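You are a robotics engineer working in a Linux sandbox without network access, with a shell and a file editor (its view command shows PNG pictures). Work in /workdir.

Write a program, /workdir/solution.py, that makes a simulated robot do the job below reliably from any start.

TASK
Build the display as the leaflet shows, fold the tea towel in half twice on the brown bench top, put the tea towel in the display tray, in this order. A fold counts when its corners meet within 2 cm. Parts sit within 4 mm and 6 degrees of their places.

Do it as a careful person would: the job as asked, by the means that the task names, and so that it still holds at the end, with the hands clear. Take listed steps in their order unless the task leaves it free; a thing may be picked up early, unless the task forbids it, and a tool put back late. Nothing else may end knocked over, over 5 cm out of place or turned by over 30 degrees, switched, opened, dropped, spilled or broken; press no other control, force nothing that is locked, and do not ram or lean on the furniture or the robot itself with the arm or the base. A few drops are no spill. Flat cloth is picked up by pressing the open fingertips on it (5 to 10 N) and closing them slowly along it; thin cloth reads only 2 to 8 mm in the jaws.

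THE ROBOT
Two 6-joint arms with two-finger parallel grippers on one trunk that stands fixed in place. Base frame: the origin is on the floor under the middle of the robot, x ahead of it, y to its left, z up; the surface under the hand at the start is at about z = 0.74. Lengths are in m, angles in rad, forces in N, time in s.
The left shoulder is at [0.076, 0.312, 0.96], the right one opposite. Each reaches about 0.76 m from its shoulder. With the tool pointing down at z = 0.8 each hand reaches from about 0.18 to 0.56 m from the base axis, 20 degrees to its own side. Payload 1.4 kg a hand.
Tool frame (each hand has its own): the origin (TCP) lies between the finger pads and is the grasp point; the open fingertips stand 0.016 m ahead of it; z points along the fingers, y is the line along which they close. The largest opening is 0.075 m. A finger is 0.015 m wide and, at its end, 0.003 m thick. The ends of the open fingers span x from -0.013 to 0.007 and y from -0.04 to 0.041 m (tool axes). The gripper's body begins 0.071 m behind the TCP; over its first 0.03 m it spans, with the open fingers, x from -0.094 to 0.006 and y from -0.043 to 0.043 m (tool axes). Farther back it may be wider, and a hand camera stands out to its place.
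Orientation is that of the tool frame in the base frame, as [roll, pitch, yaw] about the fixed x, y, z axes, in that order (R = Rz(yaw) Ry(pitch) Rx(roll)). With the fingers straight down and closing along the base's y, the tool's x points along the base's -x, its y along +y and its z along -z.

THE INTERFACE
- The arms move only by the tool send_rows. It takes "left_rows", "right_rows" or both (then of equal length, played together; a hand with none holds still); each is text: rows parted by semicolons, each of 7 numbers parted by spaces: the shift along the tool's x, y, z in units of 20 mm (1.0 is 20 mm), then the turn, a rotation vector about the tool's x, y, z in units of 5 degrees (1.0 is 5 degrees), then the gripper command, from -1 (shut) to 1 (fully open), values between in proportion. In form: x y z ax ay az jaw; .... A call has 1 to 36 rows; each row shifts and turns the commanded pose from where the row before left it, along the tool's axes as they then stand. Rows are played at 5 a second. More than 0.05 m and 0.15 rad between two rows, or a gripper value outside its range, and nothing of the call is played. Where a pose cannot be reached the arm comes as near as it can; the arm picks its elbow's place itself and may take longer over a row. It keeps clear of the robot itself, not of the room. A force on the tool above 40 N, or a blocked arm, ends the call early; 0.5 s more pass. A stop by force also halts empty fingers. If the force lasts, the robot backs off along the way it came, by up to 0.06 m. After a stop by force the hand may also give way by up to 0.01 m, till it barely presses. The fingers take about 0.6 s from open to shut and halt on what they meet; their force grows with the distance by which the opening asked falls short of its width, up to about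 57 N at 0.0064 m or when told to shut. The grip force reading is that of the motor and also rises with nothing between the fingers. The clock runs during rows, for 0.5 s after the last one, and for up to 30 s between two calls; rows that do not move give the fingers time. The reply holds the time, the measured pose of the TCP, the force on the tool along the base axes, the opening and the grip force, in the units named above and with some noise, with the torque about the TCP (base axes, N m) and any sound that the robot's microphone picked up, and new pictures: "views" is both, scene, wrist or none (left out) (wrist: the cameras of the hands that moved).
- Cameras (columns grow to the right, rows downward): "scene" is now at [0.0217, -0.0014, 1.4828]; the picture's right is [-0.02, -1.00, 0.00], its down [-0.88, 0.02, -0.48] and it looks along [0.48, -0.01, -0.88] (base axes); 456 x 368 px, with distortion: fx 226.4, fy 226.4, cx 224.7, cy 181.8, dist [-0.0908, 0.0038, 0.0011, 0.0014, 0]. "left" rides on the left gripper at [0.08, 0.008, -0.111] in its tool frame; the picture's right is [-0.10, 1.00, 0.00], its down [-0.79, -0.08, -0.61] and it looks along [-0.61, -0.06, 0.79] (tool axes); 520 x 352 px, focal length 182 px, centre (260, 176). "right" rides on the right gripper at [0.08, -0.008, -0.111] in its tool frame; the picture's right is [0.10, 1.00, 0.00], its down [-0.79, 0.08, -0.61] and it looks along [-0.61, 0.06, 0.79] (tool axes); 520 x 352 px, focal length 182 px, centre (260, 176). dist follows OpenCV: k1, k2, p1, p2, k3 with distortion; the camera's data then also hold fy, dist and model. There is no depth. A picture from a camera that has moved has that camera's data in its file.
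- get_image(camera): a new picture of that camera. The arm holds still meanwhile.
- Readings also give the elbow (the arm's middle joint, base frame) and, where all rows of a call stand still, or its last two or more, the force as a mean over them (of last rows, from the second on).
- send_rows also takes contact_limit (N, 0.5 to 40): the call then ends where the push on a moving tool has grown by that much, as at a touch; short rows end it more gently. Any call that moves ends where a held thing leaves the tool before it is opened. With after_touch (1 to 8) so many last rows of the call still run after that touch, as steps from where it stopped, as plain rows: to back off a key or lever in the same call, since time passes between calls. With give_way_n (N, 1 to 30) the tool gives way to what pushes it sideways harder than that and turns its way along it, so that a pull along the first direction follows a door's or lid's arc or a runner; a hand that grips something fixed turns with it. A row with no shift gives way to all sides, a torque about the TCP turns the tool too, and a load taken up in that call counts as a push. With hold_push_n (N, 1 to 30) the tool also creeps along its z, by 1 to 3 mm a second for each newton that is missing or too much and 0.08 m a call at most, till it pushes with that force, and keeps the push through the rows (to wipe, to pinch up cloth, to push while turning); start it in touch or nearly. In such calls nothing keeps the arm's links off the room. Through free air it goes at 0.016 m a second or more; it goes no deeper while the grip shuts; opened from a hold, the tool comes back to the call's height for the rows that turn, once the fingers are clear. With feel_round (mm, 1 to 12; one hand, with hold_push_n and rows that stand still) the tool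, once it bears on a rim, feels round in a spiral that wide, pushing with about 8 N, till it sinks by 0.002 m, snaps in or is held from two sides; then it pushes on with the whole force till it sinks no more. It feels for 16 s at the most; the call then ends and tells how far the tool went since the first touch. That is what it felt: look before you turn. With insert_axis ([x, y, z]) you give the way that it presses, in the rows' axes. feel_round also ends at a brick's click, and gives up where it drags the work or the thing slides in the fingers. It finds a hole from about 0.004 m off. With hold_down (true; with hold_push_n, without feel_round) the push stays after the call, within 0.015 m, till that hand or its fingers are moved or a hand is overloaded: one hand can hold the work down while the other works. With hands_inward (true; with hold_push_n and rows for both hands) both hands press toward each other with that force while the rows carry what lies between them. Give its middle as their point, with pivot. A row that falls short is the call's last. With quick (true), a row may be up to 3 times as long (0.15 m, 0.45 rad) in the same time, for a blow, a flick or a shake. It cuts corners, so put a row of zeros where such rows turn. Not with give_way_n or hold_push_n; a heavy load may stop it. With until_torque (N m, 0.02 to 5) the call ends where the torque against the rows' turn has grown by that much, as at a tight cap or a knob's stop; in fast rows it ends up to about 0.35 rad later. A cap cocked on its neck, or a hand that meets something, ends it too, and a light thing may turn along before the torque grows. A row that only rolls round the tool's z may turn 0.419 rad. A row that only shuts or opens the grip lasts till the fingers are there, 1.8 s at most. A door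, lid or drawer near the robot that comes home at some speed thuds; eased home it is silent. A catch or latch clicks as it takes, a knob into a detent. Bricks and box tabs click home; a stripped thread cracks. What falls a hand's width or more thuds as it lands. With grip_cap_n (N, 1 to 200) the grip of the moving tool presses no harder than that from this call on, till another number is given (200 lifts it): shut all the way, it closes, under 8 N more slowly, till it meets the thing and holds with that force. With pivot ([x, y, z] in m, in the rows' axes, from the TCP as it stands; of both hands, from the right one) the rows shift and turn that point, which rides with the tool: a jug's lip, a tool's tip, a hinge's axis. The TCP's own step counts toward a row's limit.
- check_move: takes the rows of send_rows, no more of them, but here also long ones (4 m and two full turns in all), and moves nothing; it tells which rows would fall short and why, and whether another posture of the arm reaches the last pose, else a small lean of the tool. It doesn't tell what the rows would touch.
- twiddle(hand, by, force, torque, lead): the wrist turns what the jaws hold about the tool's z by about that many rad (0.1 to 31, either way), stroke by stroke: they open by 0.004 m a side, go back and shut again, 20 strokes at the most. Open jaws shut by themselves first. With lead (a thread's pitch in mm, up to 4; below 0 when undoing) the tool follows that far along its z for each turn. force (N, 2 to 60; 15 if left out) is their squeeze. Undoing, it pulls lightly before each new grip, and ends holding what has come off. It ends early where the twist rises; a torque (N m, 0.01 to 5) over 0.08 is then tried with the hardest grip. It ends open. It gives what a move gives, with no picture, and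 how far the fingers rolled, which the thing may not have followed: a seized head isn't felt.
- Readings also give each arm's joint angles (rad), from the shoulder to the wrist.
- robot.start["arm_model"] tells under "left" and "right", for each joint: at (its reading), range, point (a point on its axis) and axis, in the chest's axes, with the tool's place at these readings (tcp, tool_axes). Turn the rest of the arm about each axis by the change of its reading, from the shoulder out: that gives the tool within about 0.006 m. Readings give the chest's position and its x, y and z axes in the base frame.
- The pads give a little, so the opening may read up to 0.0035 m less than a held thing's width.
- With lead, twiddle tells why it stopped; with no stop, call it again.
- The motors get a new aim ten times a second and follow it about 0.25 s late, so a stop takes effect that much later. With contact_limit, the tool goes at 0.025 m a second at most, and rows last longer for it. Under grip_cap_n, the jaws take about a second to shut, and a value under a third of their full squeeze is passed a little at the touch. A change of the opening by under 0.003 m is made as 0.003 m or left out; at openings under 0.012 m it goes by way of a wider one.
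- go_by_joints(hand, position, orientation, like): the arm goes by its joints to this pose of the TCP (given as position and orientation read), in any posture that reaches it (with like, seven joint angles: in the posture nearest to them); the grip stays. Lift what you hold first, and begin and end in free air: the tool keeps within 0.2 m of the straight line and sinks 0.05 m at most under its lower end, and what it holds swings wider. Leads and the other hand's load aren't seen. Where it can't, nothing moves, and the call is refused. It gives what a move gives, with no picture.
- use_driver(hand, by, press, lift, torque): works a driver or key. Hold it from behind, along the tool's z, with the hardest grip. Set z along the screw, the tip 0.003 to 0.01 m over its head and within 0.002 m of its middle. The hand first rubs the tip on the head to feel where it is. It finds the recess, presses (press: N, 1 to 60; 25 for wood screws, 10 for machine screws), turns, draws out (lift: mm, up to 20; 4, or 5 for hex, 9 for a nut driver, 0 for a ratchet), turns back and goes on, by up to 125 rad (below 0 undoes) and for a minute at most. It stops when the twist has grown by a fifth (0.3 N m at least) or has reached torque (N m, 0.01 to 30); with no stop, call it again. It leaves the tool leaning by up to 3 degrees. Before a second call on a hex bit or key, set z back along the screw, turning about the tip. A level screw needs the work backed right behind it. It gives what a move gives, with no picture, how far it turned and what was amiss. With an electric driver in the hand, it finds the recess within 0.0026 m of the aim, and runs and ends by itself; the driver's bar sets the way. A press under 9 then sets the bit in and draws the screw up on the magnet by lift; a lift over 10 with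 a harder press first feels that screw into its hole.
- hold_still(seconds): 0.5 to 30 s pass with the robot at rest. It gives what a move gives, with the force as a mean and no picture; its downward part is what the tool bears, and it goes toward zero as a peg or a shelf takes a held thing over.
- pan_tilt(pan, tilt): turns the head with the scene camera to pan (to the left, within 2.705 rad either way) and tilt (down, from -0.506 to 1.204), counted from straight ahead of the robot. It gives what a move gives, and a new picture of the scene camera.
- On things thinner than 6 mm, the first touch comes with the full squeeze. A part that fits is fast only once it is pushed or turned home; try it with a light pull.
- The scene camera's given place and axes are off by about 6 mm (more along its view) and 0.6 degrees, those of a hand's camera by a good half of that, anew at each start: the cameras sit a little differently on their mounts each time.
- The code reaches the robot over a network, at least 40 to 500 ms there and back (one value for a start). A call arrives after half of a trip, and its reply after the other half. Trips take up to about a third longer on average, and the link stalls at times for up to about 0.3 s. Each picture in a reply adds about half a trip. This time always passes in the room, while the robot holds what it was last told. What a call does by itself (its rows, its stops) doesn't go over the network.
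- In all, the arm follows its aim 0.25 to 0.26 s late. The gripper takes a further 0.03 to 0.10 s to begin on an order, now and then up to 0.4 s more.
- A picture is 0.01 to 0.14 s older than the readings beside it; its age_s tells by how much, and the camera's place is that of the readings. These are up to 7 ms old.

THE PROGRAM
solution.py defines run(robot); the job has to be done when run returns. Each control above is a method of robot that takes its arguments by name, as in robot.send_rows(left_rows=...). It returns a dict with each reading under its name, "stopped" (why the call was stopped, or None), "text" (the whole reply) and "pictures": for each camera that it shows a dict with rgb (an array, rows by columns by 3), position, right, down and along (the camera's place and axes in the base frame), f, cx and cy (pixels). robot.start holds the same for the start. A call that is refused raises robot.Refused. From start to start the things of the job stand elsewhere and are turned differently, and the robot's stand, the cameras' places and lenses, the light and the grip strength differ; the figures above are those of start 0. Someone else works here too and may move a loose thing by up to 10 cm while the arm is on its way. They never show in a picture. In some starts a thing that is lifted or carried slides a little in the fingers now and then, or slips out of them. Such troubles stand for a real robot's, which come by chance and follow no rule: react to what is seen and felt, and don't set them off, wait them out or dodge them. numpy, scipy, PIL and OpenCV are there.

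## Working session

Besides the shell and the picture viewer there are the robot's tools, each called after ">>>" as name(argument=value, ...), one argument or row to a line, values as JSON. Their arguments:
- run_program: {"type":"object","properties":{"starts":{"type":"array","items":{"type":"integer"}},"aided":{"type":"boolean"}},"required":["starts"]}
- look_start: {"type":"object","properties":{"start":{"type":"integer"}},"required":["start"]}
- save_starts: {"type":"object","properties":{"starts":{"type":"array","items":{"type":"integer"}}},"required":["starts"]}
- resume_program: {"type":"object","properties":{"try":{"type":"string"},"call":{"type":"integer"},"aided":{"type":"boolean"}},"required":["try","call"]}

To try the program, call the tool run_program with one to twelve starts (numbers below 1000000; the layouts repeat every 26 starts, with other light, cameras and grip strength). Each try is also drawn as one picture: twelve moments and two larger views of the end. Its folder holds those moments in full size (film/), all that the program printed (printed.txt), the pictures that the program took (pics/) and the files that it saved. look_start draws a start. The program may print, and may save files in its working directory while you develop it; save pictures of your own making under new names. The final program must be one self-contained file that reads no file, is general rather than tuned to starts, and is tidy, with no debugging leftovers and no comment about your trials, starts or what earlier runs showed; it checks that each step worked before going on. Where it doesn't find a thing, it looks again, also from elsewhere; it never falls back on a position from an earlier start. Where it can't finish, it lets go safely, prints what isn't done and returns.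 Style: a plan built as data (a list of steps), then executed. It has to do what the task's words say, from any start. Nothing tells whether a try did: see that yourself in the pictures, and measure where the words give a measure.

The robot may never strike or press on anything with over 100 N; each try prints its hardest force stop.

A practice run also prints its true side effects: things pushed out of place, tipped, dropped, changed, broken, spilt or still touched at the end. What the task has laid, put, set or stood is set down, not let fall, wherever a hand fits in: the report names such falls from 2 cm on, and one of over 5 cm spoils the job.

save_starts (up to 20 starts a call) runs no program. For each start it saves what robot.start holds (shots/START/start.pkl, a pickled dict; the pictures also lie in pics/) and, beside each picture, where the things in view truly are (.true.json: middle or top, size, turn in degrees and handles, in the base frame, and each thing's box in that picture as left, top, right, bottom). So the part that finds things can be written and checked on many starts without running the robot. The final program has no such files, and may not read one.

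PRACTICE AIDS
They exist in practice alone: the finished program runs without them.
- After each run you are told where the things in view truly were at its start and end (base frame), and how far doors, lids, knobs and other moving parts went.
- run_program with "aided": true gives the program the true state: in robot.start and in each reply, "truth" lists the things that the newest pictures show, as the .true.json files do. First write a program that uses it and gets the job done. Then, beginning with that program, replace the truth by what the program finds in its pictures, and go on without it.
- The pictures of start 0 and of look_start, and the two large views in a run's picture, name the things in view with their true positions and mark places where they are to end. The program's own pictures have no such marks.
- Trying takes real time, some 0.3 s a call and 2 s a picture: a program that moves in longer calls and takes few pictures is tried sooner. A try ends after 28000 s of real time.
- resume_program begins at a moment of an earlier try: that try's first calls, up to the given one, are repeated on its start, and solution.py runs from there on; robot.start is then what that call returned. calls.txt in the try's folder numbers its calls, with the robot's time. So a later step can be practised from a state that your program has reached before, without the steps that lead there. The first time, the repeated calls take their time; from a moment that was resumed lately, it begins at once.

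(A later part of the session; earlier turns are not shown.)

>>> run_program(
  starts=[260,263,265,268,272,279,287,292,296,300,308,311],
  aided=true,
)

```text
start 260: the program ran to its end; ended at 1370 s after 627 calls; force stops 0; side effects: none; picture: runs/051_start260/film.png
truly, at the start (base frame, m): display tray middle [0.516, -0.34, 0.754], turned -53.0 degrees; sign post middle [0.56, 0.524, 0.799], turned 166.0 degrees; sign post middle [0.549, 0.48, 0.799], turned 166.0 degrees; dark green sign middle [0.363, 0.565, 0.765], turned 139.0 degrees; cream label block middle [0.317, 0.4, 0.763], turned -12.0 degrees; little woven hoop middle [0.534, 0.417, 0.788], turned -104.0 degrees; tea towel middle [0.445, 0.11, 0.741], its own corners [[0.279, -0.123, 0.741], [0.596, -0.127, 0.745], [0.604, 0.335, 0.741], [0.287, 0.338, 0.741]], 100% lying open; brown bench top top [0.63, 0.1, 0.74], turned -90.0 degrees; display tray top [0.506, -0.347, 0.745], turned -53.0 degrees; post block middle [0.546, 0.465, 0.751], turned -104.0 degrees
truly, at the end (base frame, m): display tray middle [0.341, 0.008, 0.754], turned 173.0 degrees; tea towel middle [0.341, 0.018, 0.754], its own corners [[0.398, -0.103, 0.746], [0.399, -0.098, 0.755], [0.409, -0.09, 0.747], [0.412, -0.083, 0.746]], 25% lying open; brown bench top top [0.63, 0.1, 0.74], turned -90.0 degrees
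4:26 5:46 6:110    158 False 1,-4,-3.0 2,7,-0.3 3,18,-0.3 2,20,0.5
7:184 8:243 9:309  [348 right lead 3]  D p 58,148,47 /3 | p -62,148,47 /3 | s -2,144,107 0/3 | l -2,150,23 1/0 | h -1,141,158 -1/3
10:375 11:396 12:410 13:424  a -21 -6 s4,-2/4,-2 s5,-5/6,-5 s8,-8/8,-8 w 2.2 2.1 L0.6 s125  467 F1 W6 3,0 -3,1 t17 0.52
14:467 15:481  a 5 0 m0 s3,-3/4,-4 s6,-8/7,-6 s7,-10/10,-9 w 5.6 2.7 L0.8 s125  527 F2 W17 -15,-8 -2,3 -9,-8 4,3 t44 0.26 0321
16:527 17:542 18:586  a 2 -4 w 3.3 2.7 L-0.2 s0  622 S W24 -13,-19 -9,-8 -1,-4 3,6 t48 0.25
  in tray [26. 26.]
19:622   D s -0,150,107 0/0 | l -0,151,23 0/0 | h -0,149,158 -2/0
calls 627 sim 1370s real 1505s

start 263: the program ran to its end; ended at 1276 s after 544 calls; force stops 0; side effects: none; picture: runs/051_start263/film.png
truly, at the start (base frame, m): display tray middle [0.502, -0.433, 0.754], turned 29.0 degrees; sign post middle [0.595, 0.437, 0.799], turned -177.0 degrees; sign post middle [0.598, 0.393, 0.799], turned -177.0 degrees; dark green sign middle [0.327, 0.401, 0.765], turned -114.0 degrees; cream label block middle [0.436, 0.314, 0.763], turned -56.0 degrees; little woven hoop middle [0.602, 0.328, 0.788], turned -87.0 degrees; tea towel middle [0.375, 0.009, 0.741], its own corners [[0.199, -0.216, 0.741], [0.515, -0.234, 0.745], [0.544, 0.226, 0.741], [0.227, 0.244, 0.741]], 100% lying open; brown bench top top [0.58, 0.0, 0.74], turned -90.0 degrees; display tray top [0.508, -0.443, 0.745], turned 29.0 degrees; post block middle [0.599, 0.378, 0.751], turned -87.0 degrees; display leaflet middle [0.688, 0.004, 0.873], turned -96.0 degrees
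truly, at the end (base frame, m): display tray middle [0.386, -0.508, 0.754], turned -91.0 degrees; little woven hoop middle [0.537, -0.51, 0.912], turned 88.0 degrees; tea towel middle [0.358, -0.002, 0.742], its own corners [[0.211, -0.128, 0.743], [0.524, -0.093, 0.747], [0.524, -0.091, 0.741], [0.212, -0.127, 0.741]], 52% lying open; brown bench top top [0.58, 0.0, 0.74], turned -90.0 degrees
4:26 5:46 6:125    193 False -16,-1,-22.1 1,-6,-5.0 1,10,-8.0 3,22,-10.3 1,26,-8.3
7:220 8:279 9:346   D p 61,152,47 /3 | p -59,153,47 /3 | s 0,156,107 0/3 | l 1,150,23 0/0 | h 1,159,158 -2/3
10:405 11:429 12:443 13:457  a -12 -5 s4,-4/4,-5 s6,-6/6,-8 s8,-8/10,-10 w 2.2 2.8 L0.3 s65  502 F1 W5 2,0 2,0 t17 0.54
14:502 15:516 Trouble when trying to fold the towel again: no way to fold the towel
Trouble when trying to fold the towel again: no way to fold the towel
Trouble when trying to fold the towel again: no way to fold the towel
Trouble when trying to fold the towel again: no way to fold the towel
Trouble when trying to fold the towel again: no way to fold the towel
calls 544 sim 1276s real 1729s

start 265: the program ran to its end; ended at 1270 s after 612 calls; force stops 0; side effects: none; picture: runs/051_start265/film.png
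truly, at the start (base frame, m): display tray middle [0.487, -0.419, 0.754], turned 94.0 degrees; sign post middle [0.598, 0.338, 0.799], turned 147.0 degrees; sign post middle [0.574, 0.3, 0.799], turned 147.0 degrees; dark green sign middle [0.434, 0.357, 0.765], turned -108.0 degrees; cream label block middle [0.314, 0.221, 0.763], turned 167.0 degrees; little woven hoop middle [0.539, 0.246, 0.788], turned -123.0 degrees; tea towel middle [0.445, -0.04, 0.741], its own corners [[0.279, -0.273, 0.741], [0.596, -0.277, 0.745], [0.604, 0.185, 0.741], [0.287, 0.188, 0.741]], 100% lying open; brown bench top top [0.63, -0.05, 0.74], turned -90.0 degrees; display tray top [0.499, -0.418, 0.745], turned 94.0 degrees; post block middle [0.566, 0.287, 0.751], turned -123.0 degrees
truly, at the end (base frame, m): display tray middle [0.335, 0.0, 0.754], turned 178.0 degrees; tea towel middle [0.33, 0.011, 0.752], its own corners [[0.392, -0.116, 0.746], [0.378, -0.084, 0.757], [0.385, -0.084, 0.749], [0.401, -0.108, 0.747]], 25% lying open; brown bench top top [0.63, -0.05, 0.74], turned -90.0 degrees
4:26 5:49 6:115 7:170 8:226 9:289   D p 60,148,47 /3 | p -60,148,47 /3 | s 0,144,107 0/3 | l -1,150,23 1/0 | h 1,139,158 10/6
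10:347 11:369 12:384 13:398  a -21 -5 s4,-2/3,-2 s7,-4/6,-5 s8,-6/10,-8 w 2.5 6.8 L0.6 s95  441 F1 W8 3,-3 -5,-3 t16 0.52
14:441 15:455  a 4 -0 m2 s2,-3/4,-4 s6,-7/7,-7 s10,-10/10,-8 w 2.2 2.5 L0.8 s125  501 F2 W32 -6,-1 -24,0 25,-2 7,-1 t30 0.27 0321
16:501 17:513 18:572  a -1 -10 w 6.5 4.3 L-0.2 s0  607 S W36 -9,-8 -7,0 14,-32 16,-23 t51 0.25
  in tray [24. 26.]
19:607   D s 1,150,107 0/0 | l -0,151,23 0/0 | h 1,150,158 10/0
calls 612 sim 1270s real 1334s

start 268: the program ran to its end; ended at 1596 s after 675 calls; force stops 0; side effects: none; picture: runs/051_start268/film.png
truly, at the start (base frame, m): display tray middle [0.445, -0.388, 0.754], turned 3.0 degrees; sign post middle [0.481, 0.457, 0.799], turned -144.0 degrees; sign post middle [0.508, 0.42, 0.799], turned -144.0 degrees; dark green sign middle [0.281, 0.523, 0.765], turned 113.0 degrees; cream label block middle [0.288, 0.334, 0.763], turned 30.0 degrees; little woven hoop middle [0.546, 0.368, 0.788], turned -54.0 degrees; tea towel middle [0.422, 0.04, 0.741], its own corners [[0.258, -0.194, 0.741], [0.574, -0.196, 0.745], [0.58, 0.265, 0.741], [0.263, 0.267, 0.741]], 100% lying open; brown bench top top [0.58, 0.05, 0.74], turned -90.0 degrees; display tray top [0.446, -0.4, 0.745], turned 3.0 degrees; post block middle [0.517, 0.408, 0.751], turned -54.0 degrees
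truly, at the end (base frame, m): display tray middle [0.288, -0.007, 0.754], turned 180.0 degrees; tea towel middle [0.29, 0.012, 0.752], its own corners [[0.37, -0.089, 0.746], [0.364, -0.094, 0.754], [0.355, -0.092, 0.749], [0.372, -0.085, 0.748]], 24% lying open; post block middle [0.517, 0.408, 0.751], turned -54.0 degrees
4:26 5:48    105 False -0,-3,-2.4 5,0,-3.4 13,0,-2.9 14,1,-3.8 12,3,-4.4 13,3,-9.3
   123 False 13,3,-9.3 -7,-5,-2.1 5,2,-2.4 14,5,-2.6 15,5,-2.7 14,7,-4.2 11,7,-8.0
6:152 7:206 8:264 Trouble when trying to fit the sign: the sign has slipped in the fingers
Trouble when trying to fit the sign: the sign has slipped in the fingers
9:367  [386 right lead 3]  D p 57,153,47 /4 | p -63,152,47 /4 | s -5,156,107 0/4 | l -0,150,23 0/0 | h -6,161,158 -1/4
10:428 11:451 12:465 13:479  a -22 -3 s2,-1/4,-3 s4,-3/6,-6 s7,-6/9,-8 w 2.8 2.2 L0.3 s125  522 F1 W6 2,-1 -1,0 t18 0.51
14:522 15:536  a 3 5 m1 s4,-4/4,-4 s7,-7/7,-6 s8,-11/10,-8 w 2.0 5.9 L0.8 s95  581 F2 W11 -7,-1 -8,-2 0,-1 -1,-2 t29 0.27 0321
16:581 17:595 18:634  a -1 0 w 7.3 2.5 L-0.5 s0  670 S W18 -2,-3 9,-2 6,5 17,6 t38 0.24
  in tray [29. 18.]
19:670   D p -59,151,47 /0 | s 1,151,107 0/0 | l -0,150,23 0/0 | h 1,151,158 -2/0
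calls 675 sim 1595s real 1610s

start 272: the program ran to its end; ended at 1307 s after 637 calls; force stops 0; side effects: none; picture: runs/051_start272/film.png
truly, at the start (base frame, m): display tray middle [0.426, -0.482, 0.754], turned 85.0 degrees; sign post middle [0.509, 0.353, 0.799], turned 156.0 degrees; sign post middle [0.49, 0.312, 0.799], turned 156.0 degrees; dark green sign middle [0.321, 0.248, 0.765], turned -9.0 degrees; cream label block middle [0.272, 0.389, 0.763], turned 69.0 degrees; little woven hoop middle [0.464, 0.252, 0.788], turned -114.0 degrees; tea towel middle [0.395, -0.04, 0.741], its own corners [[0.229, -0.273, 0.741], [0.546, -0.277, 0.745], [0.554, 0.185, 0.741], [0.237, 0.188, 0.741]], 100% lying open; brown bench top top [0.58, -0.05, 0.74], turned -90.0 degrees; display tray top [0.438, -0.483, 0.745], turned 85.0 degrees; post block middle [0.484, 0.298, 0.751], turned -114.0 degrees
truly, at the end (base frame, m): display tray middle [0.33, 0.0, 0.754], turned 178.0 degrees; tea towel middle [0.321, 0.012, 0.749], its own corners [[0.396, -0.104, 0.746], [0.4, -0.09, 0.756], [0.402, -0.081, 0.749], [0.397, -0.098, 0.747]], 28% lying open; brown bench top top [0.58, -0.05, 0.74], turned -90.0 degrees
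4:24 5:43 6:108 7:166 8:224 9:290    341 False -1,-3,-1.9 1,15,-6.3 1,17,-6.3 1,17,-6.4
   359 False 1,17,-6.4 1,-5,-1.7 1,14,-4.2 2,19,-4.0 2,18,-4.3
  D p 59,150,47 /0 | p -61,150,47 /0 | s -1,151,107 0/0 | l 0,150,23 0/0 | h -1,151,158 1/0
10:388 11:411 12:425 13:439  a -24 -7 s2,-2/2,-2 s6,-4/5,-5 s8,-7/8,-8 w 2.4 2.4 L0.6 s95  482 F1 W7 7,1 4,3 t15 0.52
14:482 15:496  a 3 2 m0 s6,-3/4,-3 s6,-7/6,-5 s9,-10/10,-8 w 2.0 7.8 L0.8 s125  541 F2 W10 -8,-3 -1,-3 -4,-3 3,-3 t23 0.28 0321
16:541 17:555 18:596  a -2 5 w 3.1 3.7 L-0.3 s0  632 S W23 -1,-5 -2,-8 -4,-13 -5,-17 t34 0.28
  in tray [15. 13.]
19:632   D s 1,151,107 0/0 | l 1,151,23 0/0 | h 1,151,158 0/0
calls 637 sim 1307s real 1450s

start 279: the program ran to its end; ended at 1260 s after 602 calls; force stops 0; side effects: none; picture: runs/051_start279/film.png
truly, at the start (base frame, m): display tray middle [0.517, -0.351, 0.754], turned 17.0 degrees; sign post middle [0.555, 0.574, 0.799], turned -170.0 degrees; sign post middle [0.563, 0.53, 0.799], turned -170.0 degrees; dark green sign middle [0.475, 0.463, 0.765], turned -85.0 degrees; cream label block middle [0.295, 0.384, 0.763], turned 15.0 degrees; little woven hoop middle [0.574, 0.466, 0.788], turned -80.0 degrees; tea towel middle [0.495, 0.118, 0.741], its own corners [[0.347, -0.127, 0.741], [0.663, -0.107, 0.745], [0.637, 0.354, 0.741], [0.321, 0.334, 0.741]], 100% lying open; brown bench top top [0.63, 0.1, 0.74], turned -90.0 degrees; display tray top [0.52, -0.362, 0.745], turned 17.0 degrees; post block middle [0.565, 0.515, 0.751], turned -80.0 degrees
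truly, at the end (base frame, m): display tray middle [0.34, -0.016, 0.754], turned -178.0 degrees; tea towel middle [0.349, 0.005, 0.75], its own corners [[0.426, -0.102, 0.746], [0.429, -0.087, 0.756], [0.44, -0.088, 0.748], [0.441, -0.09, 0.746]], 27% lying open; brown bench top top [0.63, 0.1, 0.74], turned -90.0 degrees
4:26 5:49 6:114 7:171 8:229 9:294    341 False -1,-5,-1.1 2,17,-0.7 1,22,-3.2 3,24,0.1
  D p 59,150,47 /0 | p -61,149,47 /0 | s -1,149,107 0/0 | l -1,150,23 0/0 | h -1,149,158 -6/0
10:367 11:386 12:400 13:415  a -19 -7 s2,-2/2,-2 s5,-4/6,-6 s10,-7/8,-8 w 2.4 2.8 L0.6 s125  458 F1 W6 4,1 -4,1 t17 0.52
14:458 15:470  a 1 3 m-1 s2,-3/3,-3 s5,-6/6,-6 s-4,-10/9,-9 w 2.1 2.4 L0.8 s125  515 F2 W15 -12,-3 -1,7 -7,-9 4,1 t31 0.27 0321
16:515 17:528 18:562  a 2 - w 6.6 3.8 L-0.2 s0  597 S W19 -15,-11 -11,1 -3,-15 1,-2 t37 0.27
  in tray [14. 19.]
19:597   D p -60,150,47 /0 | s 0,149,107 0/0 | l -1,150,23 -1/0 | h 0,149,158 -7/0
calls 602 sim 1260s real 1407s

start 287: the program ran to its end; ended at 1233 s after 640 calls; force stops 0; side effects: none; picture: runs/051_start287/film.png
truly, at the start (base frame, m): display tray middle [0.551, -0.407, 0.754], turned 26.0 degrees; sign post middle [0.496, 0.45, 0.799], turned -173.0 degrees; sign post middle [0.502, 0.405, 0.799], turned -173.0 degrees; dark green sign middle [0.62, 0.601, 0.765], turned -9.0 degrees; cream label block middle [0.385, 0.36, 0.763], turned -76.0 degrees; little woven hoop middle [0.51, 0.341, 0.788], turned -83.0 degrees; tea towel middle [0.541, 0.031, 0.741], its own corners [[0.374, -0.201, 0.741], [0.691, -0.206, 0.745], [0.701, 0.255, 0.741], [0.384, 0.26, 0.741]], 100% lying open; brown bench top top [0.68, 0.05, 0.74], turned -90.0 degrees; display tray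 top [0.556, -0.418, 0.745], turned 26.0 degrees; post block middle [0.504, 0.39, 0.751], turned -83.0 degrees
truly, at the end (base frame, m): display tray middle [0.353, -0.043, 0.754], turned -172.0 degrees; tea towel middle [0.354, -0.025, 0.75], its own corners [[0.429, -0.137, 0.746], [0.43, -0.119, 0.756], [0.436, -0.124, 0.749], [0.43, -0.134, 0.747]], 26% lying open; brown bench top top [0.68, 0.05, 0.74], turned -90.0 degrees; post block middle [0.503, 0.39, 0.751], turned -84.0 degrees
4:26 5:46 6:131 Trouble when trying to fit the first post: the right arm cannot reach [ 0.591 -0.267  0.804]
7:205 8:284 9:353   D p 60,148,47 /3 | p -60,148,47 /3 | s -0,144,107 0/3 | l -0,150,23 0/0 | h -1,141,158 1/3
10:406 11:428 12:442 13:456  a -17 -3 s2,-1/3,-2 s6,-4/6,-6 s8,-6/8,-8 w 2.4 2.7 L0.6 s125  499 F1 W7 6,3 -1,4 t17 0.53
14:499 15:513  a 1 7 m1 s4,-4/0,-4 s4,-8/2,-6 s6,-9/6,-7 w 1.9 3.0 L0.8 s125  558 F2 W19 -11,-1 -1,9 -7,-15 3,-4 t49 0.26 0321
16:558 17:572 18:599  a -1 -3 w 4.3 7.8 L-0.2 s0  635 S W20 -1,-3 -6,5 -1,-18 -6,-10 t43 0.26
  in tray [26. 22.]
19:635   D p 61,147,47 /3 | p -60,148,47 /3 | s 1,143,107 0/3 | l -0,150,23 0/0 | h 1,140,158 1/3
calls 640 sim 1233s real 1422s

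start 292: the program ran to its end; ended at 761 s after 352 calls; force stops 0; side effects: td hoop is still touched; picture: runs/051_start292/film.png
truly, at the start (base frame, m): display tray middle [0.566, -0.542, 0.754], turned 91.0 degrees; sign post middle [0.453, 0.36, 0.799], turned -161.0 degrees; sign post middle [0.467, 0.318, 0.799], turned -161.0 degrees; dark green sign middle [0.306, 0.239, 0.765], turned -30.0 degrees; cream label block middle [0.62, 0.25, 0.763], turned 62.0 degrees; little woven hoop middle [0.488, 0.256, 0.788], turned -71.0 degrees; tea towel middle [0.412, -0.098, 0.741], its own corners [[0.236, -0.323, 0.741], [0.552, -0.341, 0.745], [0.582, 0.119, 0.741], [0.265, 0.137, 0.741]], 100% lying open; brown bench top top [0.58, -0.1, 0.74], turned -90.0 degrees; display tray top [0.578, -0.542, 0.745], turned 91.0 degrees; post block middle [0.472, 0.303, 0.751], turned -71.0 degrees
truly, at the end (base frame, m): display tray middle [0.345, -0.554, 0.754], turned -2.0 degrees; sign post middle [0.407, -0.408, 0.801], turned 77.0 degrees; sign post middle [0.287, -0.404, 0.801], turned 77.0 degrees; dark green sign middle [0.345, -0.41, 0.861], turned -2.0 degrees; cream label block middle [0.35, -0.404, 0.777], turned -2.0 degrees; little woven hoop middle [0.344, -0.422, 0.947], turned 178.0 degrees; tea towel middle [0.412, -0.098, 0.741], its own corners [[0.236, -0.323, 0.741], [0.552, -0.341, 0.745], [0.582, 0.119, 0.741], [0.265, 0.137, 0.741]], 100% lying open; brown bench top top [0.58, -0.1, 0.74], turned -90.0 degrees; display tray top [0.344, -0.566, 0.745], turned -2.0 degrees
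4:26 5:48 6:113 7:169 8:228 9:292 Trouble when trying to fit the hoop: no way to get the hoop to its place
Trouble when trying to fit the hoop: no way to get the hoop to its place
Trouble when trying to fit the hoop: no way to get the hoop to its place
Trouble when trying to fit the hoop: no way to get the hoop to its place
Trouble when trying to fit the hoop: no way to get the hoop to its place
calls 352 sim 761s real 764s

start 296: the program ran to its end; ended at 1437 s after 674 calls; force stops 0; side effects: none; picture: runs/051_start296/film.png
truly, at the start (base frame, m): display tray middle [0.45, -0.376, 0.754], turned -89.0 degrees; sign post middle [0.483, 0.508, 0.799], turned -142.0 degrees; sign post middle [0.511, 0.472, 0.799], turned -142.0 degrees; dark green sign middle [0.341, 0.399, 0.765], turned -24.0 degrees; cream label block middle [0.305, 0.569, 0.763], turned -94.0 degrees; little woven hoop middle [0.551, 0.421, 0.788], turned -52.0 degrees; tea towel middle [0.414, 0.072, 0.741], its own corners [[0.237, -0.152, 0.741], [0.553, -0.172, 0.745], [0.584, 0.288, 0.741], [0.268, 0.308, 0.741]], 100% lying open; brown bench top top [0.58, 0.05, 0.74], turned -90.0 degrees; display tray top [0.438, -0.376, 0.745], turned -89.0 degrees; post block middle [0.52, 0.46, 0.751], turned -52.0 degrees
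truly, at the end (base frame, m): display tray middle [0.32, -0.015, 0.754], turned 178.0 degrees; tea towel middle [0.323, 0.004, 0.75], its own corners [[0.389, -0.107, 0.746], [0.385, -0.103, 0.761], [0.384, -0.111, 0.749], [0.389, -0.112, 0.748]], 25% lying open; brown bench top top [0.58, 0.05, 0.74], turned -90.0 degrees; post block middle [0.519, 0.459, 0.751], turned -56.0 degrees
4:26 Trouble when trying to set the tray up for building: the tray does not get to its place
5:124 6:189 7:243 8:302 9:369   D p 59,152,47 /3 | p -61,151,47 /3 | s -1,156,107 0/3 | l -1,150,23 1/0 | h -1,159,158 0/3
10:423 11:445 12:460 13:474  a -19 -4 s4,-2/3,-3 s6,-6/6,-5 s7,-8/8,-8 w 2.3 2.3 L0.3 s125  517 F1 W12 1,1 -5,-4 t19 0.53
14:517 15:531  a 3 3 m0 s2,-4/4,-3 s4,-8/6,-5 s7,-10/10,-8 w 2.3 2.3 L0.8 s125  576 F2 W22 -12,0 -5,12 1,-12 8,0 t41 0.27 0321
16:576 17:590 18:634  a 1 -1 w 2.9 4.7 L-0.3 s0  669 S W16 0,5 1,8 4,-4 5,-1 t48 0.25
  in tray [29. 22.]
19:669   D s -1,151,107 0/0 | l -1,150,23 0/0 | h -1,152,158 0/0
calls 674 sim 1437s real 1419s

start 300: the program ran to its end; ended at 150 s after 73 calls; force stops 0; side effects: td label is still touched; picture: runs/051_start300/film.png
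truly, at the start (base frame, m): display tray middle [0.549, -0.425, 0.754], turned 86.0 degrees; sign post middle [0.517, 0.368, 0.799], turned 180.0 degrees; sign post middle [0.517, 0.323, 0.799], turned 180.0 degrees; dark green sign middle [0.338, 0.4, 0.765], turned 83.0 degrees; cream label block middle [0.651, 0.366, 0.763], turned -142.0 degrees; little woven hoop middle [0.517, 0.258, 0.788], turned -90.0 degrees; tea towel middle [0.445, -0.04, 0.741], its own corners [[0.279, -0.273, 0.741], [0.596, -0.277, 0.745], [0.604, 0.185, 0.741], [0.287, 0.188, 0.741]], 100% lying open; brown bench top top [0.63, -0.05, 0.74], turned -90.0 degrees; post block middle [0.517, 0.308, 0.751], turned -90.0 degrees
truly, at the end (base frame, m): display tray middle [0.369, -0.479, 0.754], turned -1.0 degrees; sign post middle [0.517, 0.368, 0.799], turned 180.0 degrees; sign post middle [0.517, 0.323, 0.799], turned 180.0 degrees; cream label block middle [0.651, 0.368, 0.803], turned -142.0 degrees; little woven hoop middle [0.517, 0.258, 0.788], turned -90.0 degrees; tea towel middle [0.445, -0.04, 0.741], its own corners [[0.279, -0.273, 0.741], [0.596, -0.277, 0.745], [0.604, 0.185, 0.741], [0.287, 0.188, 0.741]], 100% lying open; brown bench top top [0.63, -0.05, 0.74], turned -90.0 degrees; post block middle [0.517, 0.308, 0.751], turned -90.0 degrees
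4:26 5:49 Trouble when trying to fit the label: no way to get the label to its place
Trouble when trying to fit the label: no way to get the label to its place
Trouble when trying to fit the label: no way to get the label to its place
Trouble when trying to fit the label: no way to get the label to its place
Trouble when trying to fit the label: no way to get the label to its place
calls 73 sim 150s real 205s

start 308: the program ran to its end; ended at 1190 s after 523 calls; force stops 0; side effects: none; picture: runs/051_start308/film.png
truly, at the start (base frame, m): display tray middle [0.492, -0.461, 0.754], turned 81.0 degrees; sign post middle [0.462, 0.382, 0.799], turned -147.0 degrees; sign post middle [0.486, 0.344, 0.799], turned -147.0 degrees; dark green sign middle [0.384, 0.296, 0.765], turned 98.0 degrees; cream label block middle [0.302, 0.365, 0.763], turned 27.0 degrees; little woven hoop middle [0.521, 0.289, 0.788], turned -57.0 degrees; tea towel middle [0.395, -0.04, 0.741], its own corners [[0.229, -0.273, 0.741], [0.546, -0.277, 0.745], [0.554, 0.185, 0.741], [0.237, 0.188, 0.741]], 100% lying open; brown bench top top [0.58, -0.05, 0.74], turned -90.0 degrees; display tray top [0.504, -0.463, 0.745], turned 81.0 degrees; post block middle [0.494, 0.331, 0.751], turned -57.0 degrees
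truly, at the end (base frame, m): display tray middle [0.385, -0.525, 0.754], turned -88.0 degrees; sign post middle [0.535, -0.581, 0.801], turned -10.0 degrees; sign post middle [0.532, -0.461, 0.801], turned -8.0 degrees; dark green sign middle [0.529, -0.52, 0.861], turned -89.0 degrees; cream label block middle [0.536, -0.52, 0.777], turned -88.0 degrees; little woven hoop middle [0.527, -0.52, 0.912], turned 92.0 degrees; tea towel middle [0.38, 0.003, 0.742], its own corners [[0.236, -0.128, 0.743], [0.549, -0.082, 0.747], [0.55, -0.082, 0.741], [0.237, -0.127, 0.741]], 52% lying open; brown bench top top [0.58, -0.05, 0.74], turned -90.0 degrees
4:26 5:47 6:110 7:167 8:224 9:290    359 False 0,2,-12.9 -0,-4,0.6 5,8,0.5 4,12,0.6 3,10,1.4 5,4,0.6
  D p 61,147,47 /3 | p -59,148,47 /3 | s 1,144,107 0/3 | l 1,149,23 0/0 | h -1,141,158 1/3
10:386 11:408 12:424 13:438  a -22 1 s3,-2/3,-3 s6,-4/6,-6 s8,-7/8,-9 w 2.3 7.5 L0.3 s65  482 F1 W6 3,-1 -2,-1 t18 0.53
14:482 15:495 Trouble when trying to fold the towel again: no way to fold the towel
Trouble when trying to fold the towel again: no way to fold the towel
Trouble when trying to fold the towel again: no way to fold the towel
Trouble when trying to fold the towel again: no way to fold the towel
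Trouble when trying to fold the towel again: no way to fold the towel
calls 523 sim 1190s real 1928s

start 311: the program ran to its end; ended at 1225 s after 603 calls; force stops 0; side effects: none; picture: runs/051_start311/film.png
truly, at the start (base frame, m): display tray middle [0.484, -0.41, 0.754], turned -53.0 degrees; sign post middle [0.585, 0.515, 0.799], turned -173.0 degrees; sign post middle [0.591, 0.471, 0.799], turned -173.0 degrees; dark green sign middle [0.343, 0.491, 0.765], turned -102.0 degrees; cream label block middle [0.478, 0.444, 0.763], turned 141.0 degrees; little woven hoop middle [0.598, 0.406, 0.788], turned -83.0 degrees; tea towel middle [0.497, 0.075, 0.741], its own corners [[0.341, -0.165, 0.741], [0.658, -0.155, 0.745], [0.647, 0.306, 0.741], [0.33, 0.297, 0.741]], 100% lying open; brown bench top top [0.68, 0.05, 0.74], turned -90.0 degrees; display tray top [0.475, -0.417, 0.745], turned -53.0 degrees; post block middle [0.592, 0.456, 0.751], turned -83.0 degrees
truly, at the end (base frame, m): display tray middle [0.349, -0.03, 0.754], turned -177.0 degrees; tea towel middle [0.347, -0.016, 0.752], its own corners [[0.425, -0.114, 0.746], [0.43, -0.104, 0.757], [0.435, -0.116, 0.748], [0.437, -0.116, 0.746]], 25% lying open; brown bench top top [0.68, 0.05, 0.74], turned -90.0 degrees; post block middle [0.592, 0.455, 0.751], turned -82.0 degrees
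4:26 5:46 6:107 7:166 8:244 9:310   D p 61,151,47 /3 | p -60,152,47 /3 | s -0,155,107 0/3 | l 1,149,23 -1/0 | h 0,158,158 -3/3
10:372 11:394 12:408 13:423  a -19 -6 s2,-1/3,-3 s5,-4/5,-5 s8,-7/8,-8 w 2.4 2.2 L0.6 s125  466 F1 W8 5,3 -5,4 t17 0.53
14:466 15:480  a 2 3 m1 s4,-6/4,-3 s6,-8/6,-6 s7,-9/9,-9 w 2.0 2.4 L0.8 s125  526 F2 W18 -15,3 -1,12 -9,-9 5,0 t36 0.27 0321
16:526 17:540 18:563  a -2 -7 w 3.6 4.0 L-0.2 s0  598 S W17 -12,2 -5,12 -5,-10 2,0 t50 0.25
  in tray [28. 22.]
19:598   D p 60,153,47 /3 | p -60,152,47 /3 | s -1,156,107 0/3 | l -1,150,23 0/0 | h -1,159,158 -3/3
calls 603 sim 1224s real 1289s
```

```bash
cd /workdir; wc -l src/*.py; cat src/z_main.py; cat exp/full.py
```

```text
   137 src/a_kin.py
   109 src/c_solid.py
   110 src/d_view.py
   125 src/e_belief.py
    89 src/f_shapes.py
   113 src/g_match.py
   220 src/h_rig.py
   332 src/i_world.py
   146 src/j_moves.py
   134 src/k_survey.py
    57 src/l_grasps.py
   139 src/m_hands.py
   292 src/n_display.py
   391 src/o_towel.py
    62 src/z_main.py
  2456 total


ATTEMPTS = 5


def make_plan(job):
    world = job.world
    tray, sign = world.tray, world.sign
    holes = [Socket(tray, (x, RAIL_Y, RAIL_Z), POST_DEPTH) for x in (HOLE_X, -HOLE_X)]
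    return [
        ("calibrate the hand cameras", job.calibrate_cameras),
        ("find the things", job.survey),
        ("calibrate the left arm", job.calibrate_arm, "left"),
        ("calibrate the right arm", job.calibrate_arm, "right"),
        ("set the tray up for building", lambda: job.move_tray(job.building_place())),
        ("fit the label", job.fit, world.label, Socket(tray, (0, RAIL_Y, RAIL_Z), LABEL_DEPTH)),
        ("fit the first post", job.fit, world.posts[0], holes[0]),
        ("fit the second post", job.fit, world.posts[1], holes[1]),
        ("fit the sign", job.fit, sign, Socket(tray, (0, RAIL_Y, RAIL_Z - POST_DEPTH + 0.11), SIGN_DEPTH)),
        ("fit the hoop", job.fit, world.hoop, Socket(sign, (0, 0, 0.05), HOOP_DEPTH)),
        ("slide the tray aside", lambda: job.move_tray(job.waiting_place())),
        ("turn the towel", job.turn_towel),
        ("smooth the towel", job.smooth_towel),
        ("fold the towel once", job.fold, 0.0),
        ("turn the doubled towel", job.turn_towel),
        ("fold the towel again", job.fold, 0.0),
        ("push the folded towel back", job.push_towel_back),
        ("fetch the tray", job.fetch_tray),
        ("lay the towel in the tray", job.stow_towel),
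        ("take the hands away", job.recover),
    ]


class Job(Folder):
    """The whole job, and the ways out of trouble."""

    def recover(self):
        """Frees the empty hands from whatever they touch and takes them out of the way."""
        for side, arm in self.arm.items():
            for thing in self.held(side):
                if arm.width < 0.002:
                    thing.lose()
            if not self.held(side) and self.room(side, arm.q, self.obstacles(side)) < 0.015:
                self.let_go(side, min(OPENING, arm.width + 0.02))
        for side in SIDE:
            if not self.held(side):
                self.park(side)
        self.look("scene", self.world.things)


def carry_out(job, entry):
    """Tries a step a few times. Returns whether it worked."""
    name, action, *arguments = entry
    for attempt in range(ATTEMPTS):
        try:
            if attempt:
                job.recover()
            action(*arguments)
            return True
        except (Trouble, job.rig.robot.Refused) as trouble:
            print(f"Trouble when trying to {name}: {trouble}")
    return False
def towel_truth():
    t=[t for t in DEV['spy'].truth if t['name']=='tea towel']
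    return (np.array(t[0]['own_corners']),t[0]) if t else (None,None)
def report(job,tag):
    for s in SIDE: job.park(s)
    v=job.world.picture('scene')
    C,t=towel_truth();o=job.world.towel
    d=lambda a,b:'%d,%d'%tuple((C[a]-C[b])[:2]*1000)
    worst=max(np.linalg.norm(C[a]-C[b]) for a,b in (((0,3),(1,2)) if tag in ('F1','R') else product(range(4),range(4))))
    k=np.argsort(C[:,2]) if tag=='F2' else 0
    print(' ',DEV['spy'].n,tag,'W%d'%(worst*1000),d(0,3),d(1,2),*([d(0,1),d(3,2)] if tag!='F1' else []),'t%d'%(t['top_z']*1000-740),t['lies_open'],*([''.join(map(str,k))] if tag=='F2' else []))
    if tag=='S':
        y=[t for t in DEV['spy'].truth if t['name']=='display tray' and 'top' in t][0]
        P=(np.array(t['corners'])-y['top'])@rz(np.radians(y['yaw']));print('  in tray',(1000*(np.array([.1115,.144])-np.abs(P[:,:2]).max(0))).round())
    return worst
def note(job,tag):
    if isinstance(tag,list): return print(' a',*['-' if m is None else '%.0f'%(m*1000) for m in tag],end='')
    if isinstance(tag,tuple): return print(' s'+'/'.join('%.0f,%.0f'%tuple(t*1000) for t in tag),end='')
    if isinstance(tag,float): return print(' m%.0f'%(tag*1000),end='')
    if tag=='shut': print(' w',*['%.1f'%(a.width*1000) for a in job.arm.values()],'L%.1f s%.0f'%(job.lay_now.lean,1000*getattr(job.lay_now,'sweep',0)),end='')
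    if job.folds in PAR.get('watch',()) and tag in PAR.get('tags',('down','shut',2,4,6,'open')):
        for h in SIDE:
            job.world.picture(h);DEV['extra']=None;DEV['notes'].append((job.folds,tag,job.lay_now.crease,job.lay_now.goal))
Job.note=note

def display_errors():
    tr=DEV['spy'].truth or [];y=[t for t in tr if t['name']=='display tray' and 'centre' in t]
    if not y: return print('  display unseen')
    y=y[0];out=[]
    for t in tr:
        if t['name'] in ('sign post','dark green sign','cream label block','little woven hoop'):
            p=(np.array(t['centre'])-y['centre'])@rz(np.radians(y['yaw']))*1000
            out.append('%s %.0f,%.0f,%.0f %s/%s'%(t['name'].split()[-1][0] if 'label' not in t['name'] else 'l',*p,'' if 'post' in t['name'] else '%.0f'%((t['yaw']-y['yaw']+90)%180-90),t.get('tilt','')))
    print('  D',' | '.join(out))
def experiment(job):
    n=int(re.findall(r'start(\d+)',os.getcwd())[0]);V=CONFIG.get('par',[{}]);PAR.update(V[n//26%len(V)])
    try:
        for k,entry in enumerate(make_plan(job)):
            if k<DEV['step'] or k>CONFIG.get('last',99) or k in CONFIG.get('skip',()): continue
            DEV['step']=k;dev_save();print('%d:%d'%(k,DEV['spy'].n),end=' ') if k>3 else 0
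            if not carry_out(job,entry): break
            tag={13:'F1',15:'F2',18:'S'}.get(k)
            if tag and DEV['spy'].truth and report(job,tag)>0.07: break
            if k in (9,19): job.world.picture('scene');display_errors()
        else: DEV['step']=99;dev_save()
    finally: job.rig.robot.pan_tilt(pan=2.6,tilt=-0.5)
```

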